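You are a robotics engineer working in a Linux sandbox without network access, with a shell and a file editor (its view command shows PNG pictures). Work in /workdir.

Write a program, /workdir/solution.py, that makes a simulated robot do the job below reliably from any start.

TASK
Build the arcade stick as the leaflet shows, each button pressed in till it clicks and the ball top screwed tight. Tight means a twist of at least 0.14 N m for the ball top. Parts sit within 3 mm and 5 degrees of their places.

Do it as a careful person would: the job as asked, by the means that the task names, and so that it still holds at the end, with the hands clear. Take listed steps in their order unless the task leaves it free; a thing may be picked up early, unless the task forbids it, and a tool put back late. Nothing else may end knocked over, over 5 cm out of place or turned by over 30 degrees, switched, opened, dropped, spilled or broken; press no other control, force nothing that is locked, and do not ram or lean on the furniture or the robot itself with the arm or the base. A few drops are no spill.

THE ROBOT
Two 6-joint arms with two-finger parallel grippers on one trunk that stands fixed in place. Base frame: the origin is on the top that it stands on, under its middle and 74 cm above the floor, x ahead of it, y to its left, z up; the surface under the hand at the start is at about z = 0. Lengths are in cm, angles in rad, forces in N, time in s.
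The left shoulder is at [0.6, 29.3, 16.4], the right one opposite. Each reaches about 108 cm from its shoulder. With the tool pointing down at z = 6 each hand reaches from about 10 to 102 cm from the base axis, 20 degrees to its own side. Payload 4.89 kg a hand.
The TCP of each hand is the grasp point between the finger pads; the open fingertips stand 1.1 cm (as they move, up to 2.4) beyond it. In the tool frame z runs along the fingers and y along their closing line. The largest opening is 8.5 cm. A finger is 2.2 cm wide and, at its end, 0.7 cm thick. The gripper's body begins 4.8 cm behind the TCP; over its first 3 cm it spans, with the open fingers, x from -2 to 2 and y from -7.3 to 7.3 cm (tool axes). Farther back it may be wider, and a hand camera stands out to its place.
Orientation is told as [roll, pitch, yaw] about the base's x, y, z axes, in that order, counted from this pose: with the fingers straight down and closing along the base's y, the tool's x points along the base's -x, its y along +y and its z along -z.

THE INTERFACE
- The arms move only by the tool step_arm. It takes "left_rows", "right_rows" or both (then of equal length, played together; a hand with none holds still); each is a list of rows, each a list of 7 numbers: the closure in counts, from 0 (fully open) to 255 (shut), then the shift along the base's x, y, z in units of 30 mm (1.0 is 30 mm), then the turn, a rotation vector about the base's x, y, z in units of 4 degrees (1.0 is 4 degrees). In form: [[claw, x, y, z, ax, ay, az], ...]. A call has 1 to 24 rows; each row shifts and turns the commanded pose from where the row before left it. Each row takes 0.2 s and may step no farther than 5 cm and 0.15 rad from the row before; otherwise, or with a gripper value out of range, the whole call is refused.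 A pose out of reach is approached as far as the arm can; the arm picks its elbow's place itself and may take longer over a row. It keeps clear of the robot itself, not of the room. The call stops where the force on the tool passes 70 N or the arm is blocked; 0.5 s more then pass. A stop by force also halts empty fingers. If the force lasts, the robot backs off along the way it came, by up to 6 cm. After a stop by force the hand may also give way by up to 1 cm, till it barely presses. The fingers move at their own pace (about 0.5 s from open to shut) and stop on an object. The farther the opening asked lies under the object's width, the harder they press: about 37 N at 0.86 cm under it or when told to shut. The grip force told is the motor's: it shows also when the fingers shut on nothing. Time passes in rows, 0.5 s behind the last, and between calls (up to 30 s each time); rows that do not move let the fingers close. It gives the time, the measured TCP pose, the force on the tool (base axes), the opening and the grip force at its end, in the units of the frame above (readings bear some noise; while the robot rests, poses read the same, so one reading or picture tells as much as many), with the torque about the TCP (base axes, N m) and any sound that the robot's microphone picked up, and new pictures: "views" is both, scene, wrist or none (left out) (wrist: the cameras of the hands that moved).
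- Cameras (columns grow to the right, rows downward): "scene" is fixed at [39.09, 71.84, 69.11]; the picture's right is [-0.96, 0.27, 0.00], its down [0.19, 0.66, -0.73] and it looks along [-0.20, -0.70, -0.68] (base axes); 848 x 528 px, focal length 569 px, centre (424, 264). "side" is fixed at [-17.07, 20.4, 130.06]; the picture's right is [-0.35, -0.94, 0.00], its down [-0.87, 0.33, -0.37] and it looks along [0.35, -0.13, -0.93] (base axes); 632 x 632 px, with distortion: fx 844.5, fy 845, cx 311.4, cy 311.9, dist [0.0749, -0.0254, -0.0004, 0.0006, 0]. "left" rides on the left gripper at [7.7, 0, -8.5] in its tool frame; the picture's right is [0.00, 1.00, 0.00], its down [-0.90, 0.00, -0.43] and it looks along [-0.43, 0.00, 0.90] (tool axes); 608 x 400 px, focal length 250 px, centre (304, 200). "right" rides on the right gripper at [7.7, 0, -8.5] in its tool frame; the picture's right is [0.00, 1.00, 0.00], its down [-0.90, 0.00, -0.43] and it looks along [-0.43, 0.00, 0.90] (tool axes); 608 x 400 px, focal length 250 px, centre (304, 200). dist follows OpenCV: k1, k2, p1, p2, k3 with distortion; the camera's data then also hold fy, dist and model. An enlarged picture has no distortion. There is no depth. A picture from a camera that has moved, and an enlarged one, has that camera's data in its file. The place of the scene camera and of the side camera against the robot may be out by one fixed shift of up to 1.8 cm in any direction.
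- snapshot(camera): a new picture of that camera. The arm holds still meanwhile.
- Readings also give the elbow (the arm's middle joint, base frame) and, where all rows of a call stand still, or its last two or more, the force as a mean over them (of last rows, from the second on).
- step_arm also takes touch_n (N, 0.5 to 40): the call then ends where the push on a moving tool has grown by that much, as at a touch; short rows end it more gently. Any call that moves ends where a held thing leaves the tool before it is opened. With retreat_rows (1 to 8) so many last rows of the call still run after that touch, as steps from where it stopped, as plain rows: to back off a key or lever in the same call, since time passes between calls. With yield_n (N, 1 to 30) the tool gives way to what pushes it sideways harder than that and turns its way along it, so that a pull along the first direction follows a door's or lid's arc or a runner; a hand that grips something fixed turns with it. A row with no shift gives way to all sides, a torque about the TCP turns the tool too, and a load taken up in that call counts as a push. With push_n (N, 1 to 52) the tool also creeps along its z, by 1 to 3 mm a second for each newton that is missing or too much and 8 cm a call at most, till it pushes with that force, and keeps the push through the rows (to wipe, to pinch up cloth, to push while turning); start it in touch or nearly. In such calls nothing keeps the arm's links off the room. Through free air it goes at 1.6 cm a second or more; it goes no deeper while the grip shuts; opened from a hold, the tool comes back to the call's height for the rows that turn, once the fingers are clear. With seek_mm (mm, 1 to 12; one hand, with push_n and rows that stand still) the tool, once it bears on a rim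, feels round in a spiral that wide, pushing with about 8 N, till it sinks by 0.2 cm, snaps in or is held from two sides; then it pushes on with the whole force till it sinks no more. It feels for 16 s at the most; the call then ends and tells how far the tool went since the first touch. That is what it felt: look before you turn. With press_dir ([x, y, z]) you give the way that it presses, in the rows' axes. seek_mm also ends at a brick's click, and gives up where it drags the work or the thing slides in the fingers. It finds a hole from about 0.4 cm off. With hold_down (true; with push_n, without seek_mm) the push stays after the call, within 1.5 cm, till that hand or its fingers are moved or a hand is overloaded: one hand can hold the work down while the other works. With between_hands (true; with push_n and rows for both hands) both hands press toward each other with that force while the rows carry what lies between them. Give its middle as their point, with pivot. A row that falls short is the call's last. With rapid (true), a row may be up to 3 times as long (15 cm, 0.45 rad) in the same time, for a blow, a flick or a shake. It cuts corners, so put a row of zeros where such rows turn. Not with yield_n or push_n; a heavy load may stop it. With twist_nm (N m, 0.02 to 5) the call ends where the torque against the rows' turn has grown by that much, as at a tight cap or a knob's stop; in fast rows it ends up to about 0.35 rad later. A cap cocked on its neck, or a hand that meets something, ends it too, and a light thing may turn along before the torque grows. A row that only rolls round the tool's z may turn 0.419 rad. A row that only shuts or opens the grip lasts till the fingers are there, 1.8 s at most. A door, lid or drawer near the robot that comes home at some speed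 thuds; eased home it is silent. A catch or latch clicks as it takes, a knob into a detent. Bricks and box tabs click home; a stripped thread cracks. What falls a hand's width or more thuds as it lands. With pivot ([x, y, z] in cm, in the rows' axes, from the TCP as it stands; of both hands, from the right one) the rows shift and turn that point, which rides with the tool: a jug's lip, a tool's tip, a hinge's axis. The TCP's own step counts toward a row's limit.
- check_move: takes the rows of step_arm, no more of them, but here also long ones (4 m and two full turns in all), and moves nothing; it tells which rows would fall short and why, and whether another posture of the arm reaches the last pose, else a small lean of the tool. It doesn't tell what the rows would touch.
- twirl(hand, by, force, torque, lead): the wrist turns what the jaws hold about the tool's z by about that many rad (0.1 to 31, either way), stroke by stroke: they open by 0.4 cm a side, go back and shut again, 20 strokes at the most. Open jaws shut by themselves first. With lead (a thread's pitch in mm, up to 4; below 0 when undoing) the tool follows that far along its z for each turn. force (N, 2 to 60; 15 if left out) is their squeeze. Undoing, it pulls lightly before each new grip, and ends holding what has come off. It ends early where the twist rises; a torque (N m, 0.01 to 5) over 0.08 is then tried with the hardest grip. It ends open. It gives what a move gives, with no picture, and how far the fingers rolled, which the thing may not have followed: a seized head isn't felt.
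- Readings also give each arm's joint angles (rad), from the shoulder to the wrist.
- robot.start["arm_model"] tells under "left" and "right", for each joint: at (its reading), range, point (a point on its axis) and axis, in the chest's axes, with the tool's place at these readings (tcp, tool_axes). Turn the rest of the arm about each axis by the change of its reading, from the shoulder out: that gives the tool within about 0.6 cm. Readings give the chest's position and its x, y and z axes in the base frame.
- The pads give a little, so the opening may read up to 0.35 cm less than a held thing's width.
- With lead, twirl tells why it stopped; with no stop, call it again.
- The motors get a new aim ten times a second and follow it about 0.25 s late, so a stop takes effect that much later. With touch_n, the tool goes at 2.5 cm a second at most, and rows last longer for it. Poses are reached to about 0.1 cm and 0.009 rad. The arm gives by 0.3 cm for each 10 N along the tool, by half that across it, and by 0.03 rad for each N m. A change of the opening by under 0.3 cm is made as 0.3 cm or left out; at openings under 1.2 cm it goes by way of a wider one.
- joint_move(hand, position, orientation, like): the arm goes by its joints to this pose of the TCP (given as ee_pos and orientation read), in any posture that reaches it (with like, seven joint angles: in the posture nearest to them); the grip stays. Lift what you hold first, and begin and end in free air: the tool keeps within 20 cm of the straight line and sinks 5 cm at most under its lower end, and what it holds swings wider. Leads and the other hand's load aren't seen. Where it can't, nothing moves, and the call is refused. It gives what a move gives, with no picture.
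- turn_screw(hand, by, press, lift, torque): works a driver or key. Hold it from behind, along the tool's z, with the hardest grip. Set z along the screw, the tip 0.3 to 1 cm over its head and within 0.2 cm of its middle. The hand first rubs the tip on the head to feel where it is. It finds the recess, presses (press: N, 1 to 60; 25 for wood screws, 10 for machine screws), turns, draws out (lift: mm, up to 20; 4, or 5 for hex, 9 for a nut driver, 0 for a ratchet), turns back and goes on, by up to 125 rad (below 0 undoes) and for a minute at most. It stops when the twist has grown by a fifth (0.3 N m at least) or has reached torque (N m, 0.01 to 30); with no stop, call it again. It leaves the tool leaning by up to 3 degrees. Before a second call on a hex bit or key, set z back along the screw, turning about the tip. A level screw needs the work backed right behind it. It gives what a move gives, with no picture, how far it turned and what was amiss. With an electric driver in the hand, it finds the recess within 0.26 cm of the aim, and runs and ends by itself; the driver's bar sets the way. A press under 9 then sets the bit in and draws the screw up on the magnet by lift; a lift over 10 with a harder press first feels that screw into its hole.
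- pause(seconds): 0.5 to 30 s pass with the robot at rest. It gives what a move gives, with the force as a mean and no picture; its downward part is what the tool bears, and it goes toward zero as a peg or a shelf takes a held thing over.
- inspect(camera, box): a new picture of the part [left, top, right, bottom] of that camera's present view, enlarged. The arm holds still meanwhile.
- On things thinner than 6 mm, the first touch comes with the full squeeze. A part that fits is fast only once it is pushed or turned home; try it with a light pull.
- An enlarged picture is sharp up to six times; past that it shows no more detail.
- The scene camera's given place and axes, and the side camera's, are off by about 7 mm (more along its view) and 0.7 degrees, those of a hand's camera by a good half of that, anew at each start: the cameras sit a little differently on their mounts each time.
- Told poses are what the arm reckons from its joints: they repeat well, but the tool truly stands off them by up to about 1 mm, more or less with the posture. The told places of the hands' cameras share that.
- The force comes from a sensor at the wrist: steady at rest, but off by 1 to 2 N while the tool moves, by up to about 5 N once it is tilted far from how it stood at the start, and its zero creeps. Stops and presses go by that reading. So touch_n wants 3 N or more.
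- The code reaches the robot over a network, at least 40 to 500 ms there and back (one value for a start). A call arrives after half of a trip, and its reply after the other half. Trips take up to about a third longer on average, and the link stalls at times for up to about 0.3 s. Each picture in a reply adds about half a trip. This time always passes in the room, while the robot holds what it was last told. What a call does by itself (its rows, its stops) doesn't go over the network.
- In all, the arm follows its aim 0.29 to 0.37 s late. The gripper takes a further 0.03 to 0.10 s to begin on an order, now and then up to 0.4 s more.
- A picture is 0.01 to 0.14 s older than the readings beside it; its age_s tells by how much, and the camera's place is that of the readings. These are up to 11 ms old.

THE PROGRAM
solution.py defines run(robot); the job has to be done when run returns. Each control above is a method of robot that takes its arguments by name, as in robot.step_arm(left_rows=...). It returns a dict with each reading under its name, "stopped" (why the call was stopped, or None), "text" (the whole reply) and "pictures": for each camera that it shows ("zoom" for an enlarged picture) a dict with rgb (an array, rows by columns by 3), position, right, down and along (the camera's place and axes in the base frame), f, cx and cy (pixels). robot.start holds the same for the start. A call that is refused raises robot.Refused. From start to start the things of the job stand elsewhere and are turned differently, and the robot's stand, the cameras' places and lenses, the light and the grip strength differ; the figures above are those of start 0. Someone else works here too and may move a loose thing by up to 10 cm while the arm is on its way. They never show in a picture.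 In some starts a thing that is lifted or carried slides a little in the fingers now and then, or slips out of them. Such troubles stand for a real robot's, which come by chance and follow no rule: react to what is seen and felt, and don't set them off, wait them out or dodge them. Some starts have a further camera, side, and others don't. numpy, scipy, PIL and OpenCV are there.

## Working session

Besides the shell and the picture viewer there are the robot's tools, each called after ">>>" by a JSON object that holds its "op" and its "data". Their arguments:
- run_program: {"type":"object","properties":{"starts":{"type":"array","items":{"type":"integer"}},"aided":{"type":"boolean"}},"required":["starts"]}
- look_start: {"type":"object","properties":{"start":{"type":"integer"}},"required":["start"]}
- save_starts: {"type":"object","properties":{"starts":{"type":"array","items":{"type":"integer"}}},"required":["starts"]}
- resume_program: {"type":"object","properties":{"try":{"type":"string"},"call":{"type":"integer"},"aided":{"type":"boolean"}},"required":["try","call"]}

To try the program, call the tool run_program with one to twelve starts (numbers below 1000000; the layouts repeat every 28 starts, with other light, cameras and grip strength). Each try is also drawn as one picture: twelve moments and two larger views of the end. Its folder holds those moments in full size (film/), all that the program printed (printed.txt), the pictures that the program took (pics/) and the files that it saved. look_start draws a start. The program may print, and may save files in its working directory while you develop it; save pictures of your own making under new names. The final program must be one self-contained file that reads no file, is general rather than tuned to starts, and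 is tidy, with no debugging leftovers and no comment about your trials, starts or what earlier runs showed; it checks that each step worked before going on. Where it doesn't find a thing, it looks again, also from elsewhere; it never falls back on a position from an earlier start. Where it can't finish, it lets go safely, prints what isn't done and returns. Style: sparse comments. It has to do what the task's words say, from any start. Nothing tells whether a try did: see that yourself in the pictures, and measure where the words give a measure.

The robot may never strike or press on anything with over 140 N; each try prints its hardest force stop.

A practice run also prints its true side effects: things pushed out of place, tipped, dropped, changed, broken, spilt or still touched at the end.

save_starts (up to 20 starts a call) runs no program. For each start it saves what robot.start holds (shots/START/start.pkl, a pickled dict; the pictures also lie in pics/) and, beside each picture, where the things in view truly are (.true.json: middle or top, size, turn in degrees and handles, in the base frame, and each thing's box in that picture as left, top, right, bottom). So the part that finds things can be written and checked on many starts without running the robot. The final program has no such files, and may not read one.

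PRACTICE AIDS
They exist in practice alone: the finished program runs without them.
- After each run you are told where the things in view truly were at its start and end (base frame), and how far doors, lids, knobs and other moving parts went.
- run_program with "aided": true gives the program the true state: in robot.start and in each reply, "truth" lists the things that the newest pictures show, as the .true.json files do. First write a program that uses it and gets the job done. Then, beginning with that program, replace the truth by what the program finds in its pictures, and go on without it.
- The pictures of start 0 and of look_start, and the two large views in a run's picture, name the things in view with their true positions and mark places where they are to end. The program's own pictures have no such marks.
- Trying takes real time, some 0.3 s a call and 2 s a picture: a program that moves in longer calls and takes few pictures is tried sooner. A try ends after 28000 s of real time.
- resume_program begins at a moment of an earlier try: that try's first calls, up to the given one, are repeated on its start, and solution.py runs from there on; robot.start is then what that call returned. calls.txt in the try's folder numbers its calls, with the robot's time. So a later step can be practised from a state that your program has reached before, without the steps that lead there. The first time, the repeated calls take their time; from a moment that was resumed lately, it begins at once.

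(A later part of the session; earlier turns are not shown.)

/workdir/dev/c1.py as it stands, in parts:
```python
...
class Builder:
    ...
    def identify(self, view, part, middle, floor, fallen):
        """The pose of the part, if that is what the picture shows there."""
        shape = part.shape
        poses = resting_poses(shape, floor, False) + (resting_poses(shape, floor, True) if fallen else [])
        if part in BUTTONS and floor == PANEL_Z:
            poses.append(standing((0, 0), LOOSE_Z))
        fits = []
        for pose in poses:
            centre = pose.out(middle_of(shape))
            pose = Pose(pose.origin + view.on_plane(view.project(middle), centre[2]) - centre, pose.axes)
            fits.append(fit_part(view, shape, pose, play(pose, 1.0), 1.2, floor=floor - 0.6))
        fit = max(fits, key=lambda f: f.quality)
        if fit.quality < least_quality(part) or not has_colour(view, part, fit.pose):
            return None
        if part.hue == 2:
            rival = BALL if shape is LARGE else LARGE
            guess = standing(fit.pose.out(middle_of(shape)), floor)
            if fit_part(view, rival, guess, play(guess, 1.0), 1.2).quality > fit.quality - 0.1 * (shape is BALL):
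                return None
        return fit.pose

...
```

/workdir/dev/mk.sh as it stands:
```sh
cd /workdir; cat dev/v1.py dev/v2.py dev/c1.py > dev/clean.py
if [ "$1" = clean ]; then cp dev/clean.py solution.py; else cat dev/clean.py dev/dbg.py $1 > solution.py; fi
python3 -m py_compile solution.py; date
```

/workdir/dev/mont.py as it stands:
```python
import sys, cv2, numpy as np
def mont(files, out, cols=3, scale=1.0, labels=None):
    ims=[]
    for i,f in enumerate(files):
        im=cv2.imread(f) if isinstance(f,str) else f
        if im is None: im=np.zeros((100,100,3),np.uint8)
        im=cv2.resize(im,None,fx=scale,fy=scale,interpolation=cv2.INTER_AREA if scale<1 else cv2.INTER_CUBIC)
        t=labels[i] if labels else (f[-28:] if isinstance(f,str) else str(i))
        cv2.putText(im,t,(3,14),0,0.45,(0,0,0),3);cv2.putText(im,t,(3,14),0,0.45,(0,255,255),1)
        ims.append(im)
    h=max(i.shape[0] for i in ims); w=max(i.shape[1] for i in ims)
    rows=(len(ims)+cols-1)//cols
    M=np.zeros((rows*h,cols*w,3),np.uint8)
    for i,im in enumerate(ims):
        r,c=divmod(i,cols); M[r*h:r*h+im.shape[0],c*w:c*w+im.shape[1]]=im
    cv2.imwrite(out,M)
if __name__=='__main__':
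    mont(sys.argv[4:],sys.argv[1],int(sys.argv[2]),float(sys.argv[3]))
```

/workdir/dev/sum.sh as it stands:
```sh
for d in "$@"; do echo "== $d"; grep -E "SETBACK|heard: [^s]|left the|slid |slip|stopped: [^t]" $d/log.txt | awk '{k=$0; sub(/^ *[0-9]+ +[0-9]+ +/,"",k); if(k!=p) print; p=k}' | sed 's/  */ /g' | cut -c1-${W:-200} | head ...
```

```bash
cd /workdir && cat > dev/lg.sh <<'E'
# lg.sh run part nlines
awk -v p="> complete $2" 'index($0,p){f=1;print;next} f&&/> complete/{exit} f' $1/log.txt | grep -vE " fit v|> (find_case|locate|grasp|check_hold|line_up|find_at_seat|fetch|slide_on|press|fit )|< find_case|< line_up" | awk '{k=$0; sub(/^ *[0-9]+ +[0-9]+ +/,"",k); if(k!=p) print; p=k}' | sed 's/  */ /g; s/stopped in row [0-9]* (\(right\|left\) hand): //; s/step_arm //' | cut -c1-${W:-190} | sed -n "${4:-1},${3:-40}p"
E
sh dev/lg.sh runs/018_start32 "small white" 45; echo; awk '/> complete dust/{f=1} f' runs/018_start32/log.txt | head -14 | cut -c1-150
```

```text
 35 32 > complete small white button
 38 36 < locate P([31.19 30.26 0.39] ax[0.0, 0.0, 1.0] yaw0.0) TRUE [31.0, 30.3, 1.9] tilt 0 z[0.4, 3.5] yaw -100.0
 39 36 choose [31.19 30.26 4.61] rpy [ 0. 0. -0.] room 1.09 wrist z 29
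 44 43 {'touch_n': 5.0} [31.15, 30.13, 4.72] F [-0.2, -0.1, 0.5] w 3.6 g 0.0 []
 45 44 < grasp None P([-0.02 -0. 4.23] ax[-0.004, 0.0, -1.0] yaw-179.9)
 48 49 {} [31.2, 30.21, 15.71] F [0.9, 1.9, 0.4] w 4.73 g 0.1 ['heard: thud']
 49 50 SETBACK let go of the small white button
 53 55 < find_at_seat None TRUE [33.4, 32.0, 1.7] tilt 85 z[-0.3, 3.7] yaw 163.0
 64 64 < locate P([32.7 32.3 3.87] ax[0.087, 0.104, -0.991] yaw179.8) TRUE [33.4, 32.0, 1.7] tilt 85 z[-0.3, 3.7] yaw 163.0
 65 64 choose [33.28 31.83 3.23] rpy [ 0. -0.45 2.06] room 0.95 wrist z 23
 68 71 SETBACK the small white button is not where it was
 73 80 < find_at_seat None TRUE [33.4, 32.0, 1.7] tilt 85 z[-0.3, 3.7] yaw 163.0
 85 82 < locate P([33.87 33.43 1.85] ax[-0.235, -0.968, 0.088] yaw-111.9) TRUE [33.4, 32.0, 1.7] tilt 85 z[-0.3, 3.7] yaw 163.0
 86 82 choose [33.19 30.62 3.84] rpy [ 0. -0.3 1.33] room 1.83 wrist z 24
 91 94 {'touch_n': 5.0} [33.25, 30.76, 5.49] F [0.2, -0.8, 2.1] w 3.6 g 0.0 ['touch']
 91 94 SETBACK the fingers met something beside the small white button
 96 101 < find_at_seat None TRUE [33.4, 32.0, 1.7] tilt 85 z[-0.3, 3.7] yaw 163.0
108 103 < locate P([32.41 32.45 1.9 ] ax[0.957, -0.274, 0.091] yaw-21.5) TRUE [33.4, 32.0, 1.7] tilt 85 z[-0.3, 3.7] yaw 163.0
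109 103 choose [34.65 31.8 3.99] rpy [0. 0. 2.86] room 1.12 wrist z 28
112 113 SETBACK the small white button is not where it was
117 122 < find_at_seat None TRUE [33.4, 32.0, 1.7] tilt 85 z[-0.3, 3.7] yaw 163.0
129 124 < locate P([33.84 33.32 1.78] ax[-0.25, -0.955, 0.158] yaw-111.1) TRUE [33.4, 32.0, 1.7] tilt 85 z[-0.3, 3.7] yaw 163.0
130 124 choose [33.18 30.8 4. ] rpy [-0. -0.15 1.32] room 1.86 wrist z 26
135 136 {'touch_n': 5.0} [33.37, 30.98, 5.31] F [-0.1, -1.0, 0.7] w 3.6 g 0.0 ['touch']
135 136 SETBACK the fingers met something beside the small white button
140 143 < find_at_seat None TRUE [33.3, 32.0, 1.7] tilt 85 z[-0.3, 3.7] yaw 163.0
152 145 < locate P([32.36 32.43 1.71] ax[0.958, -0.277, 0.074] yaw-22.9) TRUE [33.3, 32.0, 1.7] tilt 85 z[-0.3, 3.7] yaw 163.0
153 145 choose [34.61 31.77 3.75] rpy [0. 0. 2.86] room 1.18 wrist z 28
156 155 SETBACK the small white button is not where it was
161 164 < find_at_seat None TRUE [33.3, 32.0, 1.7] tilt 85 z[-0.3, 3.7] yaw 163.0
173 166 < locate P([33.78 33.41 1.85] ax[-0.233, -0.969, 0.083] yaw-112.3) TRUE [33.3, 32.0, 1.7] tilt 85 z[-0.3, 3.7] yaw 163.0
174 166 choose [33.95 31.78 3.74] rpy [ 0. 0.3 -0.24] room 0.14 wrist z 27
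179 177 {'touch_n': 5.0} [33.89, 31.77, 3.83] F [0.8, 0.9, 0.9] w 4.0 g 0.0 []
180 178 < grasp None P([-0.06 1.54 2.04] ax[0.025, -0.996, -0.089] yaw-162.0)
181 180 > set_down
183 181 choose [31.78 14.88 8.31] rpy [0. 0.3 0. ] room 0.51 wrist z 31
186 189 {'touch_n': 3.0} [31.79, 14.91, 8.54] F [0.6, 0.6, 1.4] w 3.16 g 43.8 ['touch']
188 192 < set_down None P([31.26 16.45 6.57] ax[0.0, -0.996, 0.092] yaw-94.7)
199 194 < locate P([41.03 17.71 1.58] ax[-0.269, 0.962, 0.036] yaw117.4) TRUE [31.6, 15.0, 6.5] tilt 85 z[4.5, 8.5] yaw 175.0
205 210 > calibrate
216 223 < calibrate None [-0.35 0.19 -0.54 0.1 -0.1 0.85] P([26.74 8.03 5.2 ] ax[0.0, -0.0, 1.0] yaw-86.3) TRUE [26.8, 8.1, 4.3] tilt 0 z[0.0, 8.6] yaw -86.0
216 223 SETBACK the small white button is out of reach
221 230 < find_at_seat None TRUE [31.6, 15.0, 6.5] tilt 85 z[4.5, 8.5] yaw 175.0
226 231 < locate P([40.81 17.64 1.56] ax[-0.224, 0.974, 0.011] yaw141.4) TRUE [31.6, 15.0, 6.5] tilt 85 z[4.5, 8.5] yaw 175.0
232 243 SETBACK the small white button is out of reach

585  636 > complete dust washer
585  636  > fit dust washer
585  636   > fetch dust washer
585  636    > locate dust washer
588  639     fit v271 P([25.89 33.63  0.31] ax[0.0, -0.0, 1.0] yaw0.0) q0.15 n238 d [-0.2  -0.12 -0.09]
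588  639     fit v271 P([26.24 33.41  1.65] ax[-0.0, -0.0, 1.0] yaw0.0) q0.18 n235 d [ 0.37 -0.32  0.05]
589  639     fit v272 P([34.4  39.51  0.55] ax[-0.0, -0.0, 1.0] yaw-0.0) q0.11 n230 d [-0.08 -0.26  0.15]
589  639     fit v272 P([34.2  39.2   1.36] ax[0.0, 0.0, 1.0] yaw-0.0) q0.11 n229 d [ 0.35 -0.25 -0.24]
590  639     fit v273 P([25.05 41.26  0.4 ] ax[-0.0, 0.0, 1.0] yaw0.0) q0.13 n231 d [ 0.26  0.05 -0.  ]
590  639     fit v273 P([24.99 40.96  1.7 ] ax[-0.0, -0.0, 1.0] yaw0.0) q0.14 n231 d [0.36 0.14 0.1 ]
591  639     fit v274 P([32.35 26.03  0.44] ax[-0.0, -0.0, 1.0] yaw-0.0) q0.09 n230 d [ 0.23 -0.38  0.04]
591  639     fit v274 P([31.76 26.49  1.6 ] ax[0.0, 0.0, 1.0] yaw-0.0) q0.09 n230 d [ 0.16 -0.27  0.  ]
591  639     > find_case
593  643      fit v275 P([26.91  8.06  5.13] ax[0.001, -0.001, 1.0] yaw-86.0) q0.89 n827 d [ 0.01 -0.06 -0.07]
```

```bash
cd /workdir && awk '/> complete small white/{f=1} /> complete large red/{exit} f' runs/018_start32/log.txt | awk '/ fit v/{for(i=1;i<=NF;i++) if($i~/^v[0-9]/) v=$i; for(i=1;i<=NF;i++) if($i~/^q0/) q=$i; if(v!=pv&&pv!="") {printf "%s:%s ",pv,best; best=""} if(q>best) best=q; pv=v} /< locate|SETBACK/{printf "%s:%s | ",pv,best; pv=""; best=""}' | cut -c1-1200; python3 dev/mont.py view/m.png 3 0.8 runs/018_start32/v0{24,25,26,33,34,35}.png runs/018_start32/v27{0,1}.png
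```

```text
v25:q0.85 | v26:q0.70 | v27:q0.97 v28:q0.30 v30:q0.34 v31:q0.30 v32:q0.25 v33:q0.24 v34:q0.97 v36:q0.40 | v37:q0.20 | : | : | v38:q0.97 v39:q0.32 v41:q0.61 v43:q0.66 v44:q0.34 v45:q0.08 v46:q0.10 v47:q0.05 v48:q0.78 v49:q0.29 v50:q0.19 v44:q0.97 | v51:q0.68 | : | : | v52:q0.97 v53:q0.30 v55:q0.46 v57:q0.68 v58:q0.32 v59:q0.09 v60:q0.08 v61:q0.05 v62:q0.26 v63:q0.12 v62:q0.22 v64:q0.23 v58:q0.80 | v65:q0.22 | : | : | v66:q0.98 v67:q0.26 v69:q0.51 v71:q0.70 v72:q0.38 v73:q0.09 v74:q0.10 v75:q0.04 v76:q0.76 v77:q0.31 v78:q0.24 v72:q0.84 | v79:q0.72 | : | : | v80:q0.97 v81:q0.24 v83:q0.42 v85:q0.66 v86:q0.34 v87:q0.08 v88:q0.08 v89:q0.04 v90:q0.25 v91:q0.12 v90:q0.20 v92:q0.27 v86:q0.77 | v93:q0.22 | : | : | v94:q0.97 v95:q0.26 v97:q0.60 v99:q0.75 v100:q0.35 v101:q0.08 v102:q0.08 v103:q0.05 v104:q0.75 v105:q0.32 v106:q0.24 v100:q0.85 | v107:q0.57 v109:q0.19 v110:q0.15 v111:q0.51 v113:q0.65 v114:q0.16 v115:q0.14 v116:q0.94 v117:q0.25 v113:q0.12 v114:q0.74 | v118:q0.96 v119:q0.92 v120:q0.92 v121:q0.88 v122:q0.84 | : | : | v123:q0.92 v124:q0.25 v126:q0.22 v127:q0.12 v128:q0.52 | : | : | : | : | 
```

View /workdir/view/m.png

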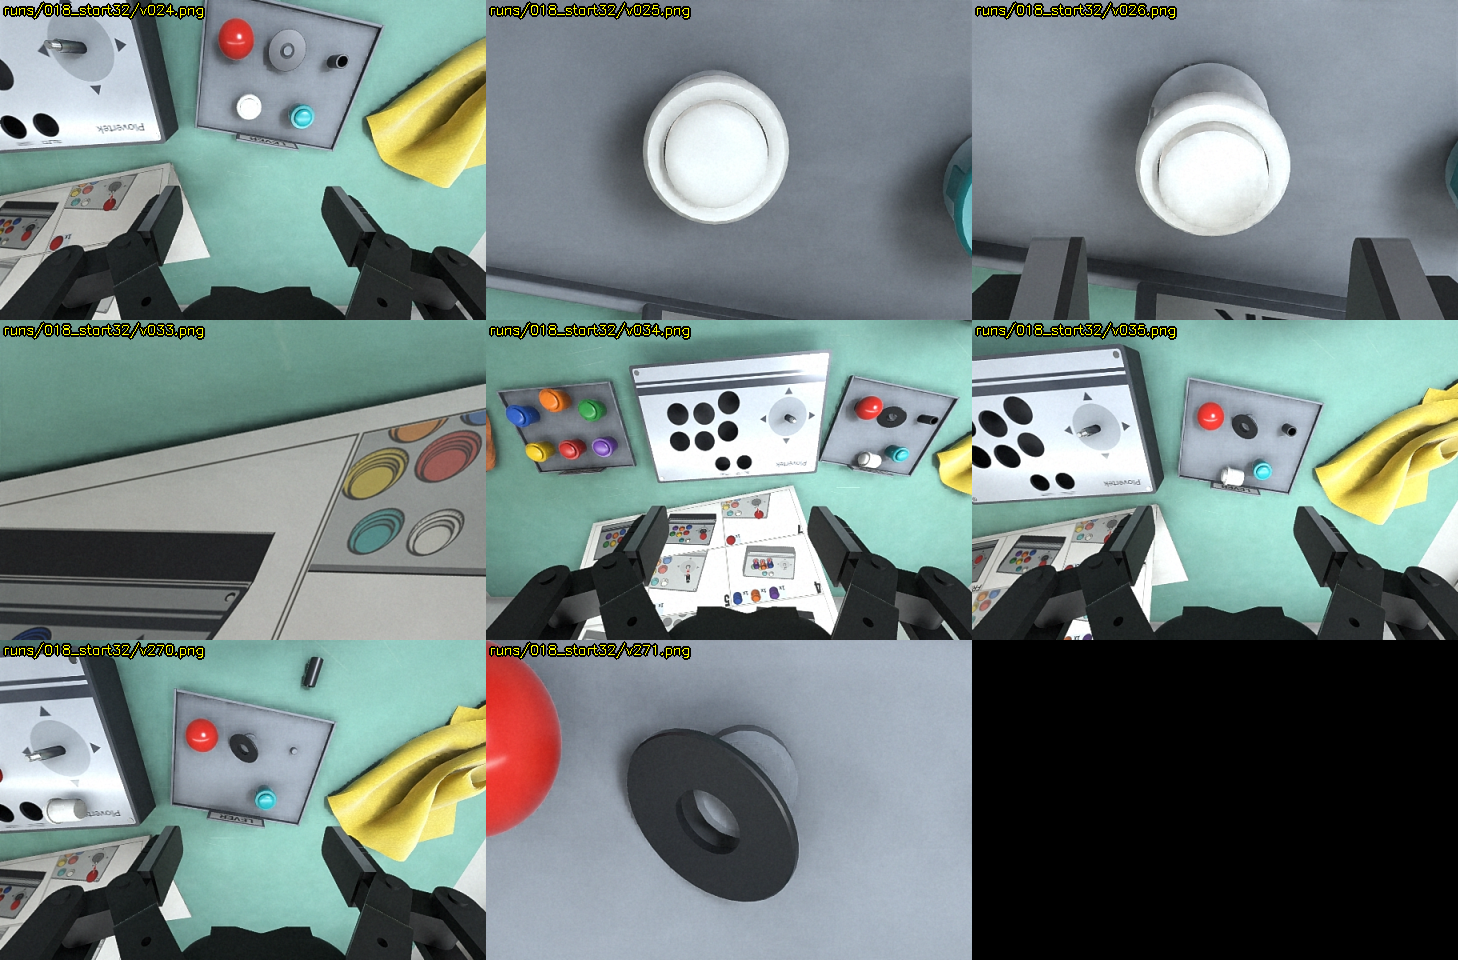

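```bash
cd /workdir && for p in "large red" "large green" "large blue"; do W=170 sh dev/lg.sh runs/018_start32 "$p" 40 | grep -E "complete|locate|set_down|find_at_seat|SETB|choose"; done; W=170 sh dev/lg.sh runs/018_start32 "ball" 150 | grep -E "complete|locate|set_down|orient|SETB|check |stopped|blocked|short" | head -40
```

```text
232 243 > complete large red button
240 251 < locate P([ 31.41 -18.87 0.23] ax[-0.0, 0.0, 1.0] yaw-0.0) TRUE [31.2, -18.8, 1.9] tilt 0 z[0.4, 3.5] yaw -86.0
241 251 choose [ 31.41 -18.87 4.41] rpy [ 0. 0. -0.6] room 0.92 wrist z 29
250 265 SETBACK let go of the large red button
255 271 < find_at_seat None TRUE [31.2, -18.4, 1.9] tilt 0 z[0.4, 3.5] yaw -79.0
263 280 < locate P([ 31.36 -18.5 0.24] ax[-0.0, 0.0, 1.0] yaw0.0) TRUE [31.2, -18.4, 1.9] tilt 0 z[0.4, 3.5] yaw -79.0
264 280 choose [ 31.36 -18.5 4.42] rpy [ 0. 0. -0.6] room 0.69 wrist z 29
272 290 choose [27.74 7.33 8.54] rpy [0. 0. 0.] room 1.01 wrist z 33
286 309 < find_at_seat P([27.84 7.3 2.89] ax[0.0, 0.0, 1.0] yaw-0.0) TRUE [27.6, 7.4, 4.6] tilt 0 z[3.0, 6.1] yaw -45.0
286 309 > complete large green button
289 311 < locate P([ 25.18 -13.71 0.3 ] ax[0.0, 0.0, 1.0] yaw-0.0) TRUE [25.0, -13.7, 1.9] tilt 0 z[0.4, 3.5] yaw -86.0
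290 311 choose [ 25.18 -13.71 4.48] rpy [0. 0. 0.4] room 0.83 wrist z 29
298 321 choose [29.3 0.07 8.56] rpy [0. 0. 0.] room 1.03 wrist z 33
306 330 SETBACK let go of the large green button
311 335 < find_at_seat P([29.31 0.12 3.12] ax[-0.0, 0.0, 1.0] yaw-0.0) TRUE [29.2, 0.2, 4.7] tilt 0 z[3.1, 6.2] yaw -106.0
312 335 choose [29.24 0.13 8.5 ] rpy [0. 0. 0.] room 0.80 wrist z 33
318 344 < find_at_seat P([29.36 0.11 2.89] ax[0.0, 0.0, 1.0] yaw-0.0) TRUE [29.2, 0.2, 4.6] tilt 0 z[3.0, 6.1] yaw -106.0
318 344 > complete large blue button
321 347 < locate P([ 25.99 -24.85 0.27] ax[0.0, 0.0, 1.0] yaw-0.0) TRUE [25.9, -24.8, 1.9] tilt 0 z[0.4, 3.5] yaw -86.0
322 347 choose [ 25.99 -24.85 4.45] rpy [ 0. 0. -0.] room 0.91 wrist z 29
333 365 SETBACK let go of the large blue button
337 369 < find_at_seat None TRUE [23.5, 7.4, 6.2] tilt 180 z[4.7, 7.7] yaw -14.0
346 370 < locate P([23.74 7.47 7.93] ax[0.032, -0.016, -0.999] yaw-179.9) TRUE [23.5, 7.4, 6.2] tilt 180 z[4.7, 7.7] yaw -14.0
347 370 choose [24.53 7.09 7.87] rpy [ 0. -0.45 2.68] room 0.06 wrist z 30
354 386 > set_down
356 387 choose [23.4 10.52 7.66] rpy [ 0. 1.2 -0.7] room 0.46 wrist z 16
362 406 < set_down None P([23.39 10.53 6.72] ax[-0.751, 0.634, 0.184] yaw77.9)
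371 414 < locate P([23.29 10.48 6.81] ax[-0.78, 0.618, 0.096] yaw135.2) TRUE [22.0, 11.5, 6.8] tilt 85 z[4.8, 8.8] yaw -102.0
372 414 choose [21.03 12.26 8.78] rpy [ 0. -0.3 -0.67] room 1.00 wrist z 32
379 424 > set_down
381 426 choose [23.48 10.42 8.22] rpy [ 0. 1.2 -0.7] room 1.03 wrist z 17
386 439 < set_down None P([22.08 11.59 5.2 ] ax[0.027, -0.015, 1.0] yaw139.1)
389 442 < locate P([22.2 11.45 5.48] ax[0.0, 0.0, 1.0] yaw-0.0) TRUE [22.1, 11.5, 6.7] tilt 0 z[5.2, 8.3] yaw -55.0
390 442 choose [22.2 11.45 9.66] rpy [ 0. 0. -0.] room 2.02 wrist z 34
398 451 choose [23.82 7.44 8.58] rpy [0. 0. 0.] room 1.05 wrist z 33
413 470 < find_at_seat P([23.92 7.42 2.89] ax[0.0, -0.0, 1.0] yaw0.0) TRUE [23.7, 7.5, 4.6] tilt 0 z[3.0, 6.1] yaw -55.0
1355 1246 > complete ball top
1358 1249 < locate P([24.74 28.94 0.71] ax[0.0, 0.0, 1.0] yaw0.0) TRUE [24.6, 29.0, 2.3] tilt 0 z[0.7, 4.0] yaw -100.0
1369 1264 SETBACK let go of the ball top
1384 1272 < locate P([15.3 28.35 0.09] ax[0.0, 0.0, 1.0] yaw0.0) TRUE [15.1, 28.4, 1.7] tilt 40 z[-1.0, 4.4] yaw -106.0
1384 1272 > orient_ball
1393 1290 < orient_ball P([15.3 28.35 0.09] ax[0.0, 0.0, 1.0] yaw0.0) TRUE [15.1, 28.4, 1.7] tilt 40 z[-1.0, 4.4] yaw -106.0
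1394 1290 check ow 2 (row 2: the arm would meet the other arm; short by 10.8 cm and 0.0 rad; no clear posture reache
1458 1359 SETBACK the ball top would not go into place
1458 1359 > set_down
1462 1366 SETBACK the right arm was held up on its way
1462 1366 > set_down
1463 1366 check ow 1 (row 1: joint 3 at its end (1 is at the shoulder); short by 1.0 cm and 0.035 rad; another postu
1471 1381 < set_down None P([22.46 11.07 5.46] ax[-0.177, 0.313, 0.933] yaw-60.0)
1474 1385 < locate P([22.39 11.17 5.33] ax[0.0, 0.0, 1.0] yaw-0.0) TRUE [22.3, 11.2, 6.9] tilt 40 z[4.2, 9.6] yaw -106.0
1474 1385 > orient_ball
1483 1402 < orient_ball P([22.39 11.17 5.33] ax[0.0, 0.0, 1.0] yaw-0.0) TRUE [22.3, 11.2, 6.9] tilt 40 z[4.2, 9.6] yaw -106.0
1517 1466 SETBACK the ball top would not go into place
1517 1466 > set_down
1519 1467 check ow 2 (row 2: joint 3 at its end (1 is at the shoulder); short by 0.3 cm and 0.07 rad; another postur
1529 1481 < set_down None P([22.84 11.03 5.45] ax[-0.389, 0.311, 0.867] yaw-40.1)
1532 1484 < locate P([22.24 11.48 5.39] ax[0.0, 0.0, 1.0] yaw-0.0) TRUE [22.1, 11.5, 6.9] tilt 101 z[4.3, 9.5] yaw -130.0
1532 1484 > orient_ball
1534 1487 < orient_ball P([20.89 12.33 7.25] ax[0.83, -0.523, -0.194] yaw147.8) TRUE [22.1, 11.5, 6.9] tilt 101 z[4.3, 9.5] yaw -130.0
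1543 1500 > set_down
1551 1513 < set_down None P([31.34 15.3 7.92] ax[-0.044, -0.292, 0.955] yaw-98.5)
1559 1522 < locate P([22.19 16.2 5.41] ax[0.0, 0.0, 1.0] yaw0.0) TRUE [22.1, 16.3, 6.9] tilt 149 z[4.5, 9.2] yaw 127.0
1559 1522 > orient_ball
1561 1525 < orient_ball P([21.5 15.74 8.3 ] ax[0.425, 0.278, -0.861] yaw-146.9) TRUE [22.1, 16.3, 6.9] tilt 149 z[4.5, 9.2] yaw 127.0
1571 1540 > set_down
1576 1551 SETBACK the right arm was held up on its way
1576 1551 > set_down
1577 1551 check ow 1 (row 1: joint 3 at its end (1 is at the shoulder); short by 1.5 cm and 0.052 rad; another postu
1585 1565 < set_down None P([22.89 10.22 6.57] ax[-0.471, 0.827, 0.308] yaw119.9)
1595 1569 < locate P([23.06 11.28 5.33] ax[0.0, 0.0, 1.0] yaw0.0) TRUE [22.9, 11.4, 6.9] tilt 54 z[4.1, 9.6] yaw -156.0
1595 1569 > orient_ball
1604 1589 < orient_ball P([23.06 11.28 5.33] ax[0.0, 0.0, 1.0] yaw0.0) TRUE [22.9, 11.4, 6.9] tilt 54 z[4.1, 9.6] yaw -156.0
1638 1653 SETBACK the ball top would not go into place
1638 1653 > set_down
1640 1655 check ow 2 (row 2: joint 3 at its end (1 is at the shoulder); short by 0.4 cm and 0.087 rad; another postu
1650 1670 < set_down None P([31.21 15.36 5.33] ax[0.07, -0.352, 0.933] yaw100.2)
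```

```bash
cd /workdir && sed -i '/^LOOSE_Z/d' dev/v1.py && sed -i 's/standing((0, 0), LOOSE_Z)/standing((0, 0), SEAT_Z)/' dev/c1.py && sh dev/mk.sh
```

```text
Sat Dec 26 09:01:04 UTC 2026
```

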